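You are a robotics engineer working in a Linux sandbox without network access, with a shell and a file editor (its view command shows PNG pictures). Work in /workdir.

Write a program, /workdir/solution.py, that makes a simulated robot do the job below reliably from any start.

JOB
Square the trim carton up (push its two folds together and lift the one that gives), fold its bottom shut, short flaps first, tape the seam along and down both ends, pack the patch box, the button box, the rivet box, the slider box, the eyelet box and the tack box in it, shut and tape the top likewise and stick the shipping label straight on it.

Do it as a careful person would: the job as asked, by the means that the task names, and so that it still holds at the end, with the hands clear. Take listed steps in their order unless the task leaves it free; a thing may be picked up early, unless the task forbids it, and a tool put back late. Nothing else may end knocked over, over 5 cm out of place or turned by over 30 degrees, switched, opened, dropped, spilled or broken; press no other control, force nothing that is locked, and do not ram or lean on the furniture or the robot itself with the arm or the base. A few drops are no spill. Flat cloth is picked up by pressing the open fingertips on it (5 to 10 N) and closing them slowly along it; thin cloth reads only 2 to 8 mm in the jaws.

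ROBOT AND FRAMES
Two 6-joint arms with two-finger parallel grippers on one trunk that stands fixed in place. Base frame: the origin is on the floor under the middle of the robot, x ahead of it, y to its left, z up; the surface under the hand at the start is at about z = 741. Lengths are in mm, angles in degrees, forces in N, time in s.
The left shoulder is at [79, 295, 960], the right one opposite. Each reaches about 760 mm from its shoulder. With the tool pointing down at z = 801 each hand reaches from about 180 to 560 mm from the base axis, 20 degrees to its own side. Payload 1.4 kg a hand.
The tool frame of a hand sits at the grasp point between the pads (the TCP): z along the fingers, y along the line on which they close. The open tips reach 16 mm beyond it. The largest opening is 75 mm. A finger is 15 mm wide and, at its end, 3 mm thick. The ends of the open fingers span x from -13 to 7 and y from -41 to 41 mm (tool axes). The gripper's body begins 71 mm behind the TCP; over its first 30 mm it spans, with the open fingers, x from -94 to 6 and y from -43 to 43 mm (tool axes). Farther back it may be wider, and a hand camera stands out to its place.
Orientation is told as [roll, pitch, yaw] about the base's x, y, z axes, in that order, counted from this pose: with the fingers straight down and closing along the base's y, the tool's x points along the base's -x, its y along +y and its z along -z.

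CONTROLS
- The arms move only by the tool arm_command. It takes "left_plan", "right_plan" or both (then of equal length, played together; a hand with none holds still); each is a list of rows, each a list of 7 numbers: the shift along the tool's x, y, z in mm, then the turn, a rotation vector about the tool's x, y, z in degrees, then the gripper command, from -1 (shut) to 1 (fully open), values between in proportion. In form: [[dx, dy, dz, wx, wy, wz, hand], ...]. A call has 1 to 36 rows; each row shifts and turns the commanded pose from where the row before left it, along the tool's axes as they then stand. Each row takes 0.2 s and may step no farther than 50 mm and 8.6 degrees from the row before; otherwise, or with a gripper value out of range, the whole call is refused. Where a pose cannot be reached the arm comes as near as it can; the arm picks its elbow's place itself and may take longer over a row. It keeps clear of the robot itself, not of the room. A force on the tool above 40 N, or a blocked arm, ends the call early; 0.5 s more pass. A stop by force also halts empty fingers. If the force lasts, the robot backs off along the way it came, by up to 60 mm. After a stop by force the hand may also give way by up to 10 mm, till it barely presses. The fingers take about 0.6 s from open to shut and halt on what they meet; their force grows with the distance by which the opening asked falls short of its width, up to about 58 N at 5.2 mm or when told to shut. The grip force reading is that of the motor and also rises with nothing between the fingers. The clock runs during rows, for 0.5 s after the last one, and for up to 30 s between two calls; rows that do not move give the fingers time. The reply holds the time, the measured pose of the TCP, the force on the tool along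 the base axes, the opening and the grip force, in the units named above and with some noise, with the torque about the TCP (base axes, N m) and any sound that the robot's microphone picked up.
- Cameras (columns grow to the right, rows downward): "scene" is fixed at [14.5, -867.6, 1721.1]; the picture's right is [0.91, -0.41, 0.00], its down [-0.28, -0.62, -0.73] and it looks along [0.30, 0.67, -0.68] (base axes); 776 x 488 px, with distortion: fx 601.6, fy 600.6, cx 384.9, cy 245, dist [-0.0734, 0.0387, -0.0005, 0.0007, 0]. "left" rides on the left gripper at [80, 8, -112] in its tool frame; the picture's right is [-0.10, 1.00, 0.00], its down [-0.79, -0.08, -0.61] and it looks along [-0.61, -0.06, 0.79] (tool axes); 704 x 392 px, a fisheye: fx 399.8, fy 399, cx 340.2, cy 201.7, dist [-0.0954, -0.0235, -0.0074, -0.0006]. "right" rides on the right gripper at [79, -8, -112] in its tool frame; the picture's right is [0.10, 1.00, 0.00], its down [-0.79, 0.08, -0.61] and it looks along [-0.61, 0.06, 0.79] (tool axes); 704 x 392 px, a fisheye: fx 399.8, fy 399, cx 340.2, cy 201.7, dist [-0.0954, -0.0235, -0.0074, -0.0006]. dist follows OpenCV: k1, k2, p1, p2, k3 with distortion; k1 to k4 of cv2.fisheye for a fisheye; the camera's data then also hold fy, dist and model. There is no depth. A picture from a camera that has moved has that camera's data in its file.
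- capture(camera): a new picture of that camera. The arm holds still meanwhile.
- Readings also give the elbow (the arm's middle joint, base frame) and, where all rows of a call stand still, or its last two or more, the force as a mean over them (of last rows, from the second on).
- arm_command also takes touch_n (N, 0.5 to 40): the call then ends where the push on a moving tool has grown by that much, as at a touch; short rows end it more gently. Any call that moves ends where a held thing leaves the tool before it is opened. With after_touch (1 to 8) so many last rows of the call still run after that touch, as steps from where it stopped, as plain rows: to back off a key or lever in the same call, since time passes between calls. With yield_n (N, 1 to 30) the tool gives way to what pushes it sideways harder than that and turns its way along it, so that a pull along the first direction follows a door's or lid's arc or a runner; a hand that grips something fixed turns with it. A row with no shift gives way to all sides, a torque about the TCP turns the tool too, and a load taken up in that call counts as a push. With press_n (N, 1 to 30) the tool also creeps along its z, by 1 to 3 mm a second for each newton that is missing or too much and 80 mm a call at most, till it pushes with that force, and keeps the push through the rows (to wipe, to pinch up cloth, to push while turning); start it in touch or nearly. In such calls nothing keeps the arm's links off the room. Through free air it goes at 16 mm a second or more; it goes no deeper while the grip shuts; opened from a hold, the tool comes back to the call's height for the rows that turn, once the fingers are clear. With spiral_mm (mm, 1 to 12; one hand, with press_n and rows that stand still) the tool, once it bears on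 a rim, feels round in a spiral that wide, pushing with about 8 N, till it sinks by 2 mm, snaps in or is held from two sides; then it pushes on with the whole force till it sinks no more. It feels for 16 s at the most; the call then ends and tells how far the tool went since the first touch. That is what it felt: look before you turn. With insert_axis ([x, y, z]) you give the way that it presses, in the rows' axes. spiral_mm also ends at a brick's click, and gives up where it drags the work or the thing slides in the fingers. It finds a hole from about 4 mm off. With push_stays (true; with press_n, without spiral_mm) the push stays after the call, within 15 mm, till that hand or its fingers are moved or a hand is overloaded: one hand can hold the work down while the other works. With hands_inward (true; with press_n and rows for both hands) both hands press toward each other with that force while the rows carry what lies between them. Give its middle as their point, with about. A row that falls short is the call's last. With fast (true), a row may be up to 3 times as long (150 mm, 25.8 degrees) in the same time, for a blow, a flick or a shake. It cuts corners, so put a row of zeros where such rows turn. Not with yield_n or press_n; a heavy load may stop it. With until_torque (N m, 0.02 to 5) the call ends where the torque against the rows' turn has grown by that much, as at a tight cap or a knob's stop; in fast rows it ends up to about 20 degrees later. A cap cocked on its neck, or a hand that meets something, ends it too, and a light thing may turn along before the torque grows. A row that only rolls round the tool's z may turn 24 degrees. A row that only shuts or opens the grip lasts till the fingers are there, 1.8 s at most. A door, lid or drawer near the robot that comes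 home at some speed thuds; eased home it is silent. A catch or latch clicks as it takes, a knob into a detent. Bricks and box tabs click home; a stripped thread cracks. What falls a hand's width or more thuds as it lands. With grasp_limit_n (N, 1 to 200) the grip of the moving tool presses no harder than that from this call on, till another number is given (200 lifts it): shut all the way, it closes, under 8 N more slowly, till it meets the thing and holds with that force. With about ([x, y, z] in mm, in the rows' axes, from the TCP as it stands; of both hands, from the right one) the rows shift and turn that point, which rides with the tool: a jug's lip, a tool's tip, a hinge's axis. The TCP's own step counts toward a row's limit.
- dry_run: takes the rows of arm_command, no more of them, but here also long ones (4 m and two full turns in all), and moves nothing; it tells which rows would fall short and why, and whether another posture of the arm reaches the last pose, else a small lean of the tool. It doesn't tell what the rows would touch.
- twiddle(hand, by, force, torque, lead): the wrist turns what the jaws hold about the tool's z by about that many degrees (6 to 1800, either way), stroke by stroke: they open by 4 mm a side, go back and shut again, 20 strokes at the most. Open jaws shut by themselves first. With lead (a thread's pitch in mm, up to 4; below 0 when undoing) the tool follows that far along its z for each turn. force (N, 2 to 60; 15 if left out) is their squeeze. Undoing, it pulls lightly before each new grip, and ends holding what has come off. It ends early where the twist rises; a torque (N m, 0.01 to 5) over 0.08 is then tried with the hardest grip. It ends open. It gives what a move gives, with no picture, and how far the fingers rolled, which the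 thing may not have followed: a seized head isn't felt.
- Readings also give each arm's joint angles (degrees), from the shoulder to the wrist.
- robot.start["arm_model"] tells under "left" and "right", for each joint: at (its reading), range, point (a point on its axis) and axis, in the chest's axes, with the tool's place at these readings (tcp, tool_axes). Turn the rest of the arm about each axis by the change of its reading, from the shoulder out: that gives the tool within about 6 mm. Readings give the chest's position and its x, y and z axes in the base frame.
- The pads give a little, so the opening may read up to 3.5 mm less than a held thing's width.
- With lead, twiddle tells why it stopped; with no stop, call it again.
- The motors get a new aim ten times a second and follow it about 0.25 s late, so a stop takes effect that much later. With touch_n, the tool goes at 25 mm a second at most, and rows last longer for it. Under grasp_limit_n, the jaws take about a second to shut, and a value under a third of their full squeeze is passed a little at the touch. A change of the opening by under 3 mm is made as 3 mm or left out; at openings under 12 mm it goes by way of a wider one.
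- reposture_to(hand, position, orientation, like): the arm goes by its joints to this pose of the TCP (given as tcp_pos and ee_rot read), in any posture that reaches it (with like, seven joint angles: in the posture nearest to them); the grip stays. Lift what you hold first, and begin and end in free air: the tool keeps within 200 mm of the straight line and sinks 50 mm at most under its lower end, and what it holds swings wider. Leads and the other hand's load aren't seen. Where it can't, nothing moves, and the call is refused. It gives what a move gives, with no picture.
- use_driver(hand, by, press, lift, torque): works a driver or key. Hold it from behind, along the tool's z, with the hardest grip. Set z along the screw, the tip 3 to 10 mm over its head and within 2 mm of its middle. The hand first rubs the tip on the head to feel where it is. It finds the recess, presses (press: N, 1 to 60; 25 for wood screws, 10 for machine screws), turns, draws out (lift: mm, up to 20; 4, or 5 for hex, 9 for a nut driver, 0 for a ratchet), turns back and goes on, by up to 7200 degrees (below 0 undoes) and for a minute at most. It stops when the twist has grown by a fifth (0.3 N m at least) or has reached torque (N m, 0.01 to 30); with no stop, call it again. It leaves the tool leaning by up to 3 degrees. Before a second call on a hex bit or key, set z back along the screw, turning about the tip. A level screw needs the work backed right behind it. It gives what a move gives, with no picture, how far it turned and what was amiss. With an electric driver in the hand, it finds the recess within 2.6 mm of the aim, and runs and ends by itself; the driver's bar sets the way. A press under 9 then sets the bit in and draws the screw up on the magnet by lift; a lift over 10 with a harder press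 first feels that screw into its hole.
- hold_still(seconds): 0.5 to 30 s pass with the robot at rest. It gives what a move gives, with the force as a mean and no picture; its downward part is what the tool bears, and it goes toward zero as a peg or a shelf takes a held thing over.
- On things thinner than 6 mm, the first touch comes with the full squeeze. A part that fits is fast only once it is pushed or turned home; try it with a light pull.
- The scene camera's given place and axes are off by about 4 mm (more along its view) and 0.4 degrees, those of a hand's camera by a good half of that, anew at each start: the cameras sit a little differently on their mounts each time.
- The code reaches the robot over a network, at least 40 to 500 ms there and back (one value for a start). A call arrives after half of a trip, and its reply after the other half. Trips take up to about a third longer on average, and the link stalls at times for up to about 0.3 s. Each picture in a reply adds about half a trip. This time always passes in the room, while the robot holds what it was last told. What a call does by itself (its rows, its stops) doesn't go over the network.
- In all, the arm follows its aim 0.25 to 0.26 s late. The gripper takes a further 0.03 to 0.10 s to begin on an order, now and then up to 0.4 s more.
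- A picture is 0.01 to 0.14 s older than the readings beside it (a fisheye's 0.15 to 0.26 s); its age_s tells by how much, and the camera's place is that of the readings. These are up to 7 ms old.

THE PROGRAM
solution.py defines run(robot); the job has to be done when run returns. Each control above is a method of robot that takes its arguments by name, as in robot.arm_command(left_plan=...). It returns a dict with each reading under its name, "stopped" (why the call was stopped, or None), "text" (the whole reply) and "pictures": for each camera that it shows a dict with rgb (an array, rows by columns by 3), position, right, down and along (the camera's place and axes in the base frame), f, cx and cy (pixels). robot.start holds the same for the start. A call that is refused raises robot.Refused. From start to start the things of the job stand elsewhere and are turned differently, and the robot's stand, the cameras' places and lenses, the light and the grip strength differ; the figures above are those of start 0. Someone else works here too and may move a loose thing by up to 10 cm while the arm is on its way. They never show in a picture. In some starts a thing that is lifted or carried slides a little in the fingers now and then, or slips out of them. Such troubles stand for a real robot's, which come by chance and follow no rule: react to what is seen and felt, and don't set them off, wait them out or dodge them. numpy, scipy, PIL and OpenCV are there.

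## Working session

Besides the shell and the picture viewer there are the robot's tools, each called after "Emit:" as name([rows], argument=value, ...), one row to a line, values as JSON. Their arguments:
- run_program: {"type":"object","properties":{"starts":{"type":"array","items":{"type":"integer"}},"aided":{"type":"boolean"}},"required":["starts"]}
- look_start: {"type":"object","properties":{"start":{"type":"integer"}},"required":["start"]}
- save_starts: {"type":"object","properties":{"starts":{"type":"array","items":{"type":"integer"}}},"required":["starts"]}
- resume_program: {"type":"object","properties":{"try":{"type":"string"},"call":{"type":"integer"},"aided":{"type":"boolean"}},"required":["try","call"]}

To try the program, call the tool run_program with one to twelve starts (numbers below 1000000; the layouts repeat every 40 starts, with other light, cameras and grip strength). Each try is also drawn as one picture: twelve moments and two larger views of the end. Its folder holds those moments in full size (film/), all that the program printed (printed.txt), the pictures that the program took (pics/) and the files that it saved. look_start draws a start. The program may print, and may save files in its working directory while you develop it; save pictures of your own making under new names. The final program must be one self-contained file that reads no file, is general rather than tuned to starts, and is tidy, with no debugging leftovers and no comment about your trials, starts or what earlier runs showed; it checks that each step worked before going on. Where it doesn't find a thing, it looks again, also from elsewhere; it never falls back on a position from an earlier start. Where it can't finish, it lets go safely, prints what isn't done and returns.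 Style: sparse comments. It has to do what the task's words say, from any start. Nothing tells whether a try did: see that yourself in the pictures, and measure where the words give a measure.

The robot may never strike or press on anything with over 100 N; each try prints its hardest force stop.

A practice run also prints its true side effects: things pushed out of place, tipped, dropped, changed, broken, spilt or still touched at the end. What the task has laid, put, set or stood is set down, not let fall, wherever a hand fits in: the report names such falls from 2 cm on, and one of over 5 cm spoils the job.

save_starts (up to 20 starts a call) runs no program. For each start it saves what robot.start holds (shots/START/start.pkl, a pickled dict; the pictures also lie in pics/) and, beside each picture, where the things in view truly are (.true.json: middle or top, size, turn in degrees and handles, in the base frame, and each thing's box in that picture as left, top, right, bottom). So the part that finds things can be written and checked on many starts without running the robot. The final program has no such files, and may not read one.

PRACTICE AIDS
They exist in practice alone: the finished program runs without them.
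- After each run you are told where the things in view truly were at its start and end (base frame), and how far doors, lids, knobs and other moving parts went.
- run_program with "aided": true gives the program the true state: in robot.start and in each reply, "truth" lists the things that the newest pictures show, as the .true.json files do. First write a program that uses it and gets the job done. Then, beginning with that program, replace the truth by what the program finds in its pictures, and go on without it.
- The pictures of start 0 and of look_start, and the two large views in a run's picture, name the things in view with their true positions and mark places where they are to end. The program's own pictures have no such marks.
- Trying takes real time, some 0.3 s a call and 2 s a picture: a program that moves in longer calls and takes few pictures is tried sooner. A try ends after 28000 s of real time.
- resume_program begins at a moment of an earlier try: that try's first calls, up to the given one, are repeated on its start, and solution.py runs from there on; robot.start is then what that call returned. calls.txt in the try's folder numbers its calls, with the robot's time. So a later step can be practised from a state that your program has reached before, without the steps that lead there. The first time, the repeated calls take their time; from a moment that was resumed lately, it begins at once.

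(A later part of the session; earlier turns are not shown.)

```bash
cd /workdir && cut -c1-200 runs/109_start102/log.txt | sed "s/'//g"; python3 tmp/vn.py 109
```

```text
#743 tip 294,-144,1047 pitch 65 head 51 w 28.3 F -1,-1,2 (442,-306,815, in hand, 129,-217,196, -90.0, 0, [815.0, 816.0])
#745 tip 393,-310,827 pitch 45 head 0 w 28.3 F 3,1,-3 (442,-306,815, in hand, 3,27,43, -90.0, 0, [815.0, 816.0])
#746 label (0, 29, 16) 445,-308,817 -179 e -3,2,2 0.6 tilt 0 sup 41,94,42
#748 tip 411,-308,817 pitch 38 head 0 w 28.3 F 1,1,0 (442,-306,815, in hand, 2,18,25, -90.0, 0, [815.0, 816.0])
#750 tip 433,-308,816 pitch 29 head 1 w 28.3 F 3,1,-1 (442,-306,815, in hand, 2,4,8, -90.0, 0, [815.0, 816.0])
#752 tip 436,-308,816 pitch 29 head 1 w 28.3 F 4,1,-2 (442,-306,815, in hand, 2,2,6, -90.0, 0, [815.0, 816.0])
#754 tip 436,-308,816 pitch 29 head 1 w 16.1 F 3,1,-2 (442,-306,817, in hand, 2,4,5, -90.0, 0, [815.0, 819.0])
#756 tip 435,-308,814 pitch 29 head 1 w 10.1 F 3,1,-2 (442,-306,817, in hand, 2,6,5, -90.0, 0, [815.0, 819.0])
#758 tip 434,-307,814 pitch 29 head 1 w 4.4 F 4,1,-2 (442,-306,819, in hand, 1,8,4, -90.0, 0, [815.0, 822.0])
#760 tip 434,-307,813 pitch 29 head 1 w 0.0 F 3,1,-1 (442,-306,819, in hand, 1,9,4, -90.0, 2, [815.0, 823.0])
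#762 tip 404,-307,863 pitch 40 head 1 w 0.0 F -1,0,1 (409,-306,857, in hand, 1,-1,8, -90.0, 41, [843.0, 872.0])
#764 tip 380,6,900 pitch 35 head 74 w 0.0 F 0,1,0 (382,14,893, in hand, 0,-1,11, -16.0, 37, [878.0, 907.0])
#766 tip 382,8,875 pitch 35 head 75 w 0.0 F 0,0,0 (384,16,869, in hand, 0,0,10, -15.0, 37, [854.0, 883.0])
#768 tip 380,8,874 pitch 35 head 75 w 0.0 F 0,1,0 (381,17,867, in hand, 2,0,11, -15.0, 37, [853.0, 881.0])
#770 tip 375,2,848 pitch 36 head 75 w 0.0 F 0,0,-2 (377,13,850, in hand, 1,8,8, -15.0, 0, [845.0, 855.0])
#772 tip 375,2,848 pitch 36 head 75 w 0.0 F 0,0,-2 (376,13,850, in hand, 2,8,8, -15.0, 0, [845.0, 855.0])
#773 label 374,12,846 -104 e 2,-1,-3 0.9 tilt 0 sup 26,89,98
#775 tip 375,2,848 pitch 36 head 75 w 0.0 F 0,0,-2 (376,13,850, in hand, 2,8,8, -15.0, 0, [845.0, 855.0])
#777 tip 375,2,848 pitch 36 head 75 w 0.0 F 0,0,-2 (376,13,850, in hand, 2,8,8, -15.0, 0, [845.0, 855.0])
#779 tip 375,2,848 pitch 36 head 75 w 0.0 F 0,1,-3 (377,13,850, in hand, 1,9,8, -15.0, 0, [845.0, 855.0])
#781 tip 375,4,850 pitch 35 head 76 w 6.2 F 0,-1,0 (377,13,850, in hand, 1,5,8, -15.0, 0, [845.0, 855.0])
#783 tip 373,-25,851 pitch 56 head 75 w 6.2 F -1,-2,2 (377,13,848, in hand, 6,29,24, -15.0, 0, [845.0, 850.0])
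#785 tip 364,-54,903 pitch 46 head 75 w 6.2 F 0,-2,2 (376,13,846, in hand, 5,9,89, -15.0, 0, [845.0, 847.0])
#787 tip 364,-54,903 pitch 46 head 75 w 6.2 F 0,-2,2 (376,13,846, in hand, 5,9,89, -15.0, 0, [845.0, 847.0])
#789 tip 364,-54,903 pitch 46 head 75 w 6.2 F 0,-2,2 (376,13,846, in hand, 5,9,89, -15.0, 0, [845.0, 847.0])
#790 label 375,12,846 -104 e 1,0,0 1.4 tilt 0 sup 42,100,100
```

```bash
cd /workdir && export OMP_NUM_THREADS=1 && cat > t5.tpl <<'EOF'
def run(robot):
    global fit_label
    job = mkjob(robot); a = job.arms; play_ = a.play; out = []
    def play2(paths, **kw):
        play_(paths, **kw)
        if "right" in paths and a.width("right") < 2:
            a.picture("scene"); t = REC.cur.get("shipping label"); p, R = a.pose("right"); tip = a.point("right", TIP)
            print(I(tip), t and (I(t["centre"]), I((V(*t["centre"]) - tip) @ R), t["yaw"], t["tilt"]))
    a.play = play2
    a.easiest = lambda *x: (9, HOW)
    f = fit_label
    fit_label = lambda view, guess, feeder=False: (V(442, -306, 815.5) + V(*ERR), rz(180)) if feeder else f(view, guess)
    try: job.lay_label()
    except Failed as e: print("FAILED", e)
EOF
(echo "HOW, ERR = (8,29,16), (-4,0,-3)"; cat t5.tpl) > t5.py; NOMOCK=1 python3 mk.py t5.py 107_start102 741
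```

```text
resume 107_start102 741
```

Emit:
resume_program(try="107_start102", call=741, aided=true)

```text
start 102: the program ran to its end; ended at 1480 s after 31 calls; force stops 0; side effects: none; picture: runs/110_start102/film.png
truly, at the start (base frame, mm): trim carton middle [351.0, 40.0, 743.0], turned -108.0 degrees; patch box middle [509.0, 376.0, 758.0], turned -151.0 degrees; trim carton inside top [309.0, 54.0, 829.0], turned -108.0 degrees; button box middle [219.0, 426.0, 757.0], turned -101.0 degrees; rivet box middle [273.0, 282.0, 755.0], turned -153.0 degrees; slider box middle [375.0, 470.0, 755.0], turned 63.0 degrees; eyelet box middle [475.0, 259.0, 754.0], turned -130.0 degrees; tack box middle [391.0, 335.0, 754.0], turned -129.0 degrees; shipping label middle [442.0, -306.0, 815.0], turned -90.0 degrees; trim carton front bottom flap middle [262.0, 69.0, 743.0], turned to 0.0 degrees (shut 90.0, open 0.0); trim carton left bottom flap middle [276.0, 101.0, 750.0], turned to 0.0 degrees (shut 90.0, open 0.0); trim carton left wall middle [362.0, 74.0, 750.0], turned to 2.0 degrees (shut 90.0, open 0.0); trim carton back bottom flap middle [210.0, -93.0, 753.0], turned to 0.0 degrees (shut 90.0, open 0.0); trim carton back wall middle [299.0, -122.0, 753.0], turned to 178.0 degrees (shut 90.0, open 0.0); trim carton right bottom flap middle [203.0, -128.0, 746.0], turned to -0.0 degrees (shut 90.0, open 0.0); trim carton right wall middle [288.0, -155.0, 746.0], turned to 2.0 degrees (shut 90.0, open 0.0)
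truly, at the end (base frame, mm): trim carton middle [504.0, -19.0, 793.0], turned -105.0 degrees; shipping label middle [383.0, 17.0, 846.0], turned -15.0 degrees; trim carton right top flap middle [398.0, -76.0, 836.0], turned to 95.2 degrees (shut 90.0, open 0.0); trim carton left top flap middle [441.0, 75.0, 837.0], turned to 93.7 degrees (shut 90.0, open 0.0); trim carton back top flap middle [377.0, 7.0, 844.0], turned to 90.3 degrees (shut 90.0, open 0.0); trim carton front top flap middle [463.0, -8.0, 844.0], turned to 90.3 degrees (shut 90.0, open 0.0); trim carton right wall middle [389.0, -118.0, 793.0], turned to 87.7 degrees (shut 90.0, open 0.0); trim carton left wall middle [450.0, 117.0, 793.0], turned to 87.7 degrees (shut 90.0, open 0.0); trim carton back wall middle [335.0, 18.0, 793.0], turned to 92.3 degrees (shut 90.0, open 0.0); trim carton right bottom flap middle [398.0, -76.0, 749.0], turned to 93.2 degrees (shut 90.0, open 0.0); label feeder middle [503.0, -306.0, 777.0], turned -90.0 degrees; carton leaflet middle [735.0, 37.0, 873.0], turned -79.0 degrees
truly, parts that move: trim carton front bottom flap turns from 90 (shut) to 0 (open) degrees: 0 at the start, 0 to 0 on the way, 0 at the end; trim carton left bottom flap turns from 90 (shut) to 0 (open) degrees: 0 at the start, 0 to 0 on the way, 0 at the end; trim carton left wall turns from 90 (shut) to 0 (open) degrees: 2 at the start, 2 to 87.7 on the way, 87.7 at the end; trim carton back bottom flap turns from 90 (shut) to 0 (open) degrees: 0 at the start, 0 to 0 on the way, 0 at the end; trim carton back wall turns from 90 (shut) to 0 (open) degrees: 178 at the start, 92.3 to 178 on the way, 92.3 at the end; trim carton right bottom flap turns from 90 (shut) to 0 (open) degrees: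 -0 at the start, -0 to 93.2 on the way, 93.2 at the end; trim carton right wall turns from 90 (shut) to 0 (open) degrees: 2 at the start, 2 to 87.7 on the way, 87.7 at the end; trim carton right top flap turns from 90 (shut) to 0 (open) degrees: 95.2 at the start, 95.2 to 95.2 on the way, 95.2 at the end
```

```bash
cd /workdir && cut -c1-200 runs/110_start102/log.txt | sed "s/'//g"; (echo "HOW, ERR = (15,29,16), (5,0,-3)"; cat t5.tpl) > t5.py; NOMOCK=1 python3 mk.py t5.py 107_start102 741
```

```text
#744 label (8, 29, 16) 438,-306,812 180 e 4,0,-2 0.0 tilt 0
430,-306,815 (442,-306,818, -1,8,9, -90.0, 1)
396,-305,859 (405,-304,851, -1,-1,12, -90.0, 41)
384,4,896 (386,17,887, -1,0,16, -15.0, 37)
385,7,877 (388,20,868, -2,0,16, -15.0, 37)
383,7,873 (385,19,864, -1,-1,15, -15.0, 37)
381,3,850 (383,18,850, 0,9,13, -15.0, 1)
#763 label 382,16,846 -104 e 2,-1,-3 1.5 tilt 0 sup 41,99,97
#772 label 382,16,846 -103 e 1,-1,0 2.3 tilt 0 sup 41,100,100
resume 107_start102 741
```

Emit:
resume_program(try="107_start102", call=741, aided=true)

```text
start 102: the program ran to its end; ended at 1479 s after 30 calls; force stops 0; side effects: none; picture: runs/111_start102/film.png
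truly, at the start (base frame, mm): trim carton middle [351.0, 40.0, 743.0], turned -108.0 degrees; patch box middle [509.0, 376.0, 758.0], turned -151.0 degrees; trim carton inside top [309.0, 54.0, 829.0], turned -108.0 degrees; button box middle [219.0, 426.0, 757.0], turned -101.0 degrees; rivet box middle [273.0, 282.0, 755.0], turned -153.0 degrees; slider box middle [375.0, 470.0, 755.0], turned 63.0 degrees; eyelet box middle [475.0, 259.0, 754.0], turned -130.0 degrees; tack box middle [391.0, 335.0, 754.0], turned -129.0 degrees; shipping label middle [442.0, -306.0, 815.0], turned -90.0 degrees; trim carton front bottom flap middle [262.0, 69.0, 743.0], turned to 0.0 degrees (shut 90.0, open 0.0); trim carton left bottom flap middle [276.0, 101.0, 750.0], turned to 0.0 degrees (shut 90.0, open 0.0); trim carton left wall middle [362.0, 74.0, 750.0], turned to 2.0 degrees (shut 90.0, open 0.0); trim carton back bottom flap middle [210.0, -93.0, 753.0], turned to 0.0 degrees (shut 90.0, open 0.0); trim carton back wall middle [299.0, -122.0, 753.0], turned to 178.0 degrees (shut 90.0, open 0.0); trim carton right bottom flap middle [203.0, -128.0, 746.0], turned to -0.0 degrees (shut 90.0, open 0.0); trim carton right wall middle [288.0, -155.0, 746.0], turned to 2.0 degrees (shut 90.0, open 0.0)
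truly, at the end (base frame, mm): trim carton middle [505.0, -19.0, 793.0], turned -105.0 degrees; shipping label middle [380.0, 9.0, 846.0], turned -15.0 degrees; trim carton right top flap middle [398.0, -76.0, 836.0], turned to 95.2 degrees (shut 90.0, open 0.0); trim carton back top flap middle [377.0, 7.0, 844.0], turned to 90.3 degrees (shut 90.0, open 0.0); trim carton left top flap middle [441.0, 75.0, 837.0], turned to 93.7 degrees (shut 90.0, open 0.0); trim carton front top flap middle [463.0, -8.0, 844.0], turned to 90.3 degrees (shut 90.0, open 0.0); trim carton right wall middle [389.0, -118.0, 793.0], turned to 87.7 degrees (shut 90.0, open 0.0); trim carton back wall middle [335.0, 18.0, 793.0], turned to 92.3 degrees (shut 90.0, open 0.0); trim carton left wall middle [450.0, 118.0, 793.0], turned to 87.7 degrees (shut 90.0, open 0.0); label feeder middle [503.0, -306.0, 777.0], turned -90.0 degrees; carton leaflet middle [735.0, 37.0, 873.0], turned -79.0 degrees
truly, parts that move: trim carton front bottom flap turns from 90 (shut) to 0 (open) degrees: 0 at the start, 0 to 0 on the way, 0 at the end; trim carton left bottom flap turns from 90 (shut) to 0 (open) degrees: 0 at the start, 0 to 0 on the way, 0 at the end; trim carton left wall turns from 90 (shut) to 0 (open) degrees: 2 at the start, 2 to 87.7 on the way, 87.7 at the end; trim carton back bottom flap turns from 90 (shut) to 0 (open) degrees: 0 at the start, 0 to 0 on the way, 0 at the end; trim carton back wall turns from 90 (shut) to 0 (open) degrees: 178 at the start, 92.3 to 178 on the way, 92.3 at the end; trim carton right bottom flap turns from 90 (shut) to 0 (open) degrees: -0 at the start, -0 to 93.2 on the way, 93.2 at the end; trim carton right wall turns from 90 (shut) to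 0 (open) degrees: 2 at the start, 2 to 87.7 on the way, 87.7 at the end; trim carton right top flap turns from 90 (shut) to 0 (open) degrees: 95.2 at the start, 95.2 to 95.2 on the way, 95.2 at the end
```

```bash
cd /workdir && cut -c1-200 runs/111_start102/log.txt | sed "s/'//g"
```

```text
#744 label (15, 29, 16) 447,-306,812 180 e -5,0,-2 0.0 tilt 0
441,-310,817 (445,-306,821, 3,5,2, -90.0, 24)
406,-309,858 (407,-304,856, 5,-1,4, -90.0, 40)
384,4,900 (380,11,897, 4,1,8, -15.0, 35)
385,7,873 (383,12,870, 1,0,6, -15.0, 35)
383,3,852 (381,11,854, 3,6,6, -15.0, 29)
#762 label 380,10,846 -104 e 1,-1,-7 1.5 tilt 30 sup 17,89,98
#771 label 379,8,846 -104 e 2,0,0 1.5 tilt 0 sup 45,100,100
```

```bash
cd /workdir && export OMP_NUM_THREADS=1 && cat allmock.sh report.sh final.py; ./allmock.sh "$(seq -s' ' 0 29)" >/dev/null 2>&1; grep -L "mock ok" tmp/mock*.out 2>/dev/null; ls tmp | head -5
```

```text
#!/bin/bash
# allmock.sh "starts"
for s in $1; do echo $s; done | xargs -P 2 -I{} sh -c 'V=1 DRY=1 S={} OMP_NUM_THREADS=1 OPENBLAS_NUM_THREADS=1 python3 mk.py t1.py > tmp/mock_{}.txt 2>&1'
#!/bin/bash
for s in $1; do f=tmp/mock_$s.txt; echo "-- $s: $(grep -E 'mock ok|Failed|Error' $f | tail -1 | sed 's/, [0-9]* s.*//') $(grep -E ', in [a-z_]+$' $f | sed 's/.*in //' | tail -n +4 | tr '\n' '>') sh$(grep -c ' shift ' $f) $(grep 'flat carton' $f | tail -1 | sed 's/.*to //') $(grep '^!' $f | sed -E 's/[^ ]*(load-carton|arm-carton7|cam-carton5)[^ ]*//g' | grep -E "=(-[0-9]+|[0-${2:-3}])( |$)" | grep -v -E "${3:-zzz}" | head -3 | cut -c2-50 | tr '\n' ' ')"; done
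"""Builds the tidy solution.py from src/."""
import glob, re, ast, sys
src = "".join(open(f).read() for f in sorted(glob.glob("/workdir/src/*.py")))
src = "".join(l for l in src.splitlines(True) if not re.match(r"\s+note\(", l))
tree = ast.parse(src)
words = re.findall(r"[A-Za-z_]\w*", src)
names = [n.name for n in ast.walk(tree) if isinstance(n, (ast.FunctionDef, ast.ClassDef))] + [n.id for n in ast.walk(tree) if isinstance(n, ast.Name) and isinstance(n.ctx, ast.Store)] + [n.attr for n in ast.walk(tree) if isinstance(n, ast.Attribute) and isinstance(n.ctx, ast.Store)] + [a.asname or a.name for n in ast.walk(tree) if isinstance(n, (ast.Import, ast.ImportFrom)) for a in n.names]
print("unused:", sorted({n for n in names if words.count(n) < 2}), "dev:", [w for w in ("note", "REC", "I", "truth", "open", "pickle") if re.search(r"\b%s[(.\"]" % w, src)])
print(src.count("\n"), "lines; longest", max(map(len, src.splitlines())))
open(sys.argv[1] if len(sys.argv) > 1 else "/workdir/solution.py", "w").write(src)
A0.npy
A12.npy
A3.npy
A7.npy
X.npy
```

```bash
cd /workdir && grep -L "mock ok" tmp/mock_{0..29}.txt; grep -h "label (" tmp/mock_{0..29}.txt | awk '{print $3,$4,$5}' | sort | uniq -c; python3 final.py; head -c 9000 solution.py
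```

```text
      1 (-15, 25, 0)
     27 (0, 25, 0)
      1 (0, 29, 16)
      1 (8, 25, 0)
unused: [] dev: []
2347 lines; longest 167
import itertools
import math
import re
from contextlib import contextmanager, suppress
from functools import partial

import cv2
import numpy as np
from scipy.optimize import least_squares
from scipy.spatial.distance import cdist
from scipy.spatial.transform import Rotation as Rot

R_DOWN = np.diag([-1.0, 1.0, -1.0])
EX, EY, EZ = np.eye(3)
SIDES = ("left", "right")
OTHER = {"left": "right", "right": "left"}
SIGN = {"left": 1, "right": -1}
TABLE = 741.0
OPEN, SHUT = 1.0, -1.0


class Failed(Exception):
    pass


class HeldBack(Failed):
    pass


def cos(deg):
    return math.cos(math.radians(deg))


def sin(deg):
    return math.sin(math.radians(deg))


def norm(v):
    return float(np.linalg.norm(v))


def V(*a):
    return np.array(a, float)


def unit(v):
    v = np.asarray(v, float)
    return v / np.linalg.norm(v)


def turn(axis, deg):
    return Rot.from_rotvec(unit(axis) * math.radians(deg)).as_matrix()


def rz(deg):
    return turn(EZ, deg)


def rpy(r, p, y):
    return Rot.from_euler("xyz", [r, p, y], degrees=True).as_matrix() @ R_DOWN


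def rotvec(R):
    return np.degrees(Rot.from_matrix(R).as_rotvec())


def from_rotvec(w):
    return Rot.from_rotvec(np.radians(w)).as_matrix()


def axes(z, x):
    """Tool orientation with fingers along z and the camera side toward x."""
    z = unit(z)
    x = unit(np.asarray(x, float) - z * np.dot(x, z))
    return np.column_stack([x, np.cross(z, x), z])


def wrap(a, period=360.0):
    return (a + period / 2) % period - period / 2


class Kin:
    """Forward and inverse kinematics of one arm, base frame."""
    J = [0, 1, 3, 4, 5, 6]

    def __init__(self, model, chest):
        self.at = np.array(model["at"])[self.J]
        self.lim = np.array(model["range"])[self.J]
        self.pt = np.array(model["point"])[self.J] + chest
        self.ax = np.array([unit(model["axis"][j]) for j in self.J])
        self.tcp = np.array(model["tcp"]) + chest
        self.R0 = Rot.from_matrix(np.array(model["tool_axes"]).T).as_matrix()
        self.K = [np.array([[0, -a[2], a[1]], [a[2], 0, -a[0]], [-a[1], a[0], 0]]) for a in self.ax]
        self.base = np.zeros(3)
        self.sign = np.sign(self.pt[0, 1])

    def chain(self, q):
        R, t = np.eye(3), self.base
        pts, axs = [], []
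        for i in range(6):
            pts.append(R @ self.pt[i] + t)
            axs.append(R @ self.ax[i])
            a = math.radians(q[i] - self.at[i])
            Ri = np.eye(3) + math.sin(a) * self.K[i] + (1 - math.cos(a)) * self.K[i] @ self.K[i]
            t = t + R @ (self.pt[i] - Ri @ self.pt[i])
            R = R @ Ri
        return R @ self.tcp + t, R @ self.R0, np.array(pts), np.array(axs)

    def jac(self, q):
        p, R, pts, axs = self.chain(q)
        return p, R, np.vstack([np.cross(axs, p - pts).T, axs.T])

    def rough(self, p, R):
        """The elbow-up joint angles in closed form, whatever the joints' limits; None if the pose is too far."""
        x, y, z = p + R @ V(-43.7, 0, -166.5) - self.base - V(*self.pt[0, :2], self.pt[1, 2])
        forward, sideways = V(x, y, 0) / math.hypot(x, y), V(-y, x, 0) / math.hypot(x, y)
        pitch = math.atan2(R[:, 2] @ forward, R[2, 2]) % (2 * math.pi)
        x, z = math.hypot(x, y) - 20 - 73.9 * math.sin(pitch), z - 73.9 * math.cos(pitch)
        bend = (x * x + z * z - 264.05 ** 2 - 252.2 ** 2) / (2 * 264.05 * 252.2)
        if abs(bend) > 0.999:
            return None
        bend = math.acos(bend)
        shoulder = math.atan2(x, z) - math.atan2(252.2 * math.sin(bend), 264.05 + 252.2 * math.cos(bend))
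        axis = EZ * math.sin(pitch) - forward * math.cos(pitch)
        q = np.degrees([-self.sign * math.atan2(forward[1], forward[0]), shoulder, bend, pitch - shoulder - bend,
                        math.acos(np.clip(-self.sign * R[:, 2] @ sideways, -1, 1)), self.sign * math.atan2(-R[:, 1] @ axis, -R[:, 0] @ axis)])
        return wrap(q + V(0, 0, 13.74, -13.74, 0, 0))

    def ik(self, p, R, q, n=40):
        q = np.array(q, float)
        W = V(1, 1, 1, 200, 200, 200)
        for _ in range(n):
            pc, Rc, J = self.jac(q)
            e = np.r_[p - pc, Rot.from_matrix(R @ Rc.T).as_rotvec()] * W
            if np.abs(e).max() < 0.05:
                break
            J = J * W[:, None]
            dq = np.degrees(np.linalg.solve(J.T @ J + 50 * np.eye(6), J.T @ e))
            q = np.clip(q + dq * min(1, 25 / np.abs(dq).max()), self.lim[:, 0], self.lim[:, 1])
        return q, float(np.linalg.norm(e))

    def sag(self, q):
        """How far the links and gears give under their own weight, in degrees a joint."""
        p, R, pts, axs = self.chain(q)
        masses = ((1.3, (pts[1] + pts[2]) / 2), (1.0, (pts[2] + pts[3]) / 2), (0.45, (pts[3] + pts[4]) / 2), (0.35, pts[5]),
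                  (0.7, p + R @ V(-35, 0, -90)))
        torque = np.zeros(6)
        for j, (mass, at) in enumerate(masses, 2):
            arm = at - pts[:j]
            torque[:j] += (axs[:j, 1] * arm[:, 0] - axs[:j, 0] * arm[:, 1]) * mass * 0.00981
        return V(0, 0.07, 0, 0.34, 0.55, 0) * torque + V(0, -0.08, 0.13, 0.13, 0.1, 0) * np.tanh(torque / 0.05)

    def margin(self, q):
        return float(np.minimum(q - self.lim[:, 0], self.lim[:, 1] - q).min())


class Cam:
    """One picture with its camera model; R's columns are right, down, along."""

    def __init__(self, pic):
        self.rgb = np.asarray(pic["rgb"])
        self.p = np.array(pic["position"], float)
        self.R = Rot.from_matrix(np.column_stack([pic["right"], pic["down"], pic["along"]])).as_matrix()
        self.f = V(pic["f"], pic.get("fy", pic["f"]))
        self.c = V(pic["cx"], pic["cy"])
        self.k = np.array(pic["dist"], float)
        self.fish = pic["model"] == "fisheye"
        self.h, self.w = self.rgb.shape[:2]

    def local(self, X):
        k = self.k
        if self.fish:
            r = np.hypot(X[..., 0], X[..., 1]) + 1e-9
            t = np.arctan2(r, X[..., 2])
            t2 = np.minimum(t, 1.25) ** 2
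            d = t * (1 + t2 * (k[0] + t2 * (k[1] + t2 * (k[2] + t2 * k[3]))))
            return X[..., :2] * (d / r)[..., None] * self.f + self.c
        z = np.maximum(X[..., 2], 1.0)
        x, y = X[..., 0] / z, X[..., 1] / z
        r2 = np.minimum(x * x + y * y, 1.5)
        s = 1 + r2 * (k[0] + r2 * (k[1] + r2 * k[4]))
        u = x * s + 2 * k[2] * x * y + k[3] * (r2 + 2 * x * x)
        v = y * s + k[2] * (r2 + 2 * y * y) + 2 * k[3] * x * y
        return np.stack([u, v], -1) * self.f + self.c

    def project(self, P):
        return self.local((np.asarray(P, float) - self.p) @ self.R)

    def rays(self, uv):
        uv = np.asarray(uv, float)
        K = np.array([[self.f[0], 0, self.c[0]], [0, self.f[1], self.c[1]], [0, 0, 1]])
        fn = cv2.fisheye.undistortPoints if self.fish else cv2.undistortPoints
        xy = fn(uv.reshape(-1, 1, 2), K, self.k).reshape(uv.shape)
        d = np.concatenate([xy, np.ones(xy.shape[:-1] + (1,))], -1) @ self.R.T
        return d / np.linalg.norm(d, axis=-1, keepdims=True)

    def sample(self, P, img=None):
        uv = self.project(P).astype(np.float32)
        return cv2.remap(self.rgb if img is None else img, uv[..., 0], uv[..., 1], cv2.INTER_LINEAR)


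# ---------------------------------------------------------------- arms

STIFFNESS = V(80, 80, 80, 10, 10, 10) * 1000
FRICTION = V(0.6, 1.0, 1.0, 0.25, 0.15, 0.15) * 1000
SLACK = V(0.25, 0.62, 0.2, 0.2, 0.25, 0.25)
PLAY = V(-0.45, -0.05, -0.03, -0.06, -0.03, -0.14)
PARK = V(-60, 10, 85, 60, 90, 0)
TIP = V(-3, 0, 16)


def block(centre, half, R=np.eye(3)):
    return np.asarray(centre, float), R, np.asarray(half, float)


def back(pose, by, *grip):
    return (pose[0] - pose[1][:, 2] * by, pose[1], *grip)


def shifted(pose, by):
    return (pose[0] + by, *pose[1:])


def raised(pose, by):
    return shifted(pose, EZ * by)


def opening(width):
    return min(OPEN, width / 37.5 - 1)


def hand_spheres(width):
    """Rows of x, y, z and radius that cover the hand, in its tool frame."""
    S = []
    for z in (13, -3, -20, -38, -57):
        thick = 1.5 + (16 - z) * 0.155
        for x in np.linspace(6 - thick * 1.3, -10 - (16 - z) * 0.93, 2 + (16 - z) // 22):
            S += [(x, s * (width / 2 + thick), z, thick) for s in (1, -1)]
    S += [(x, y, -86, 16) for x in np.linspace(-80, -8, 4) for y in (-29, 0, 29)]
    S += [(-44, 0, z, 42) for z in (-130, -165)]
    S += [(25, 0, -110, 12), (50, 0, -115, 12), (87, 0, -121, 34)]
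    return np.array(S, float)


class Arms:
    """Moves the arms in true coordinates; a pose is (position, rotation[, grip])."""

    def __init__(self, robot):
        self.robot = robot
        self.last = robot.start
        chest = np.array(robot.start["chest position"])
        self.nominal, self.kin = ({s: Kin(robot.start["arm_model"][s], chest) for s in SIDES} for _ in range(2))
        self.sent = {s: self.reading(s) for s in SIDES}
        self.grip = {s: opening(self.width(s)) for s in SIDES}
        self.slack = {s: np.
```

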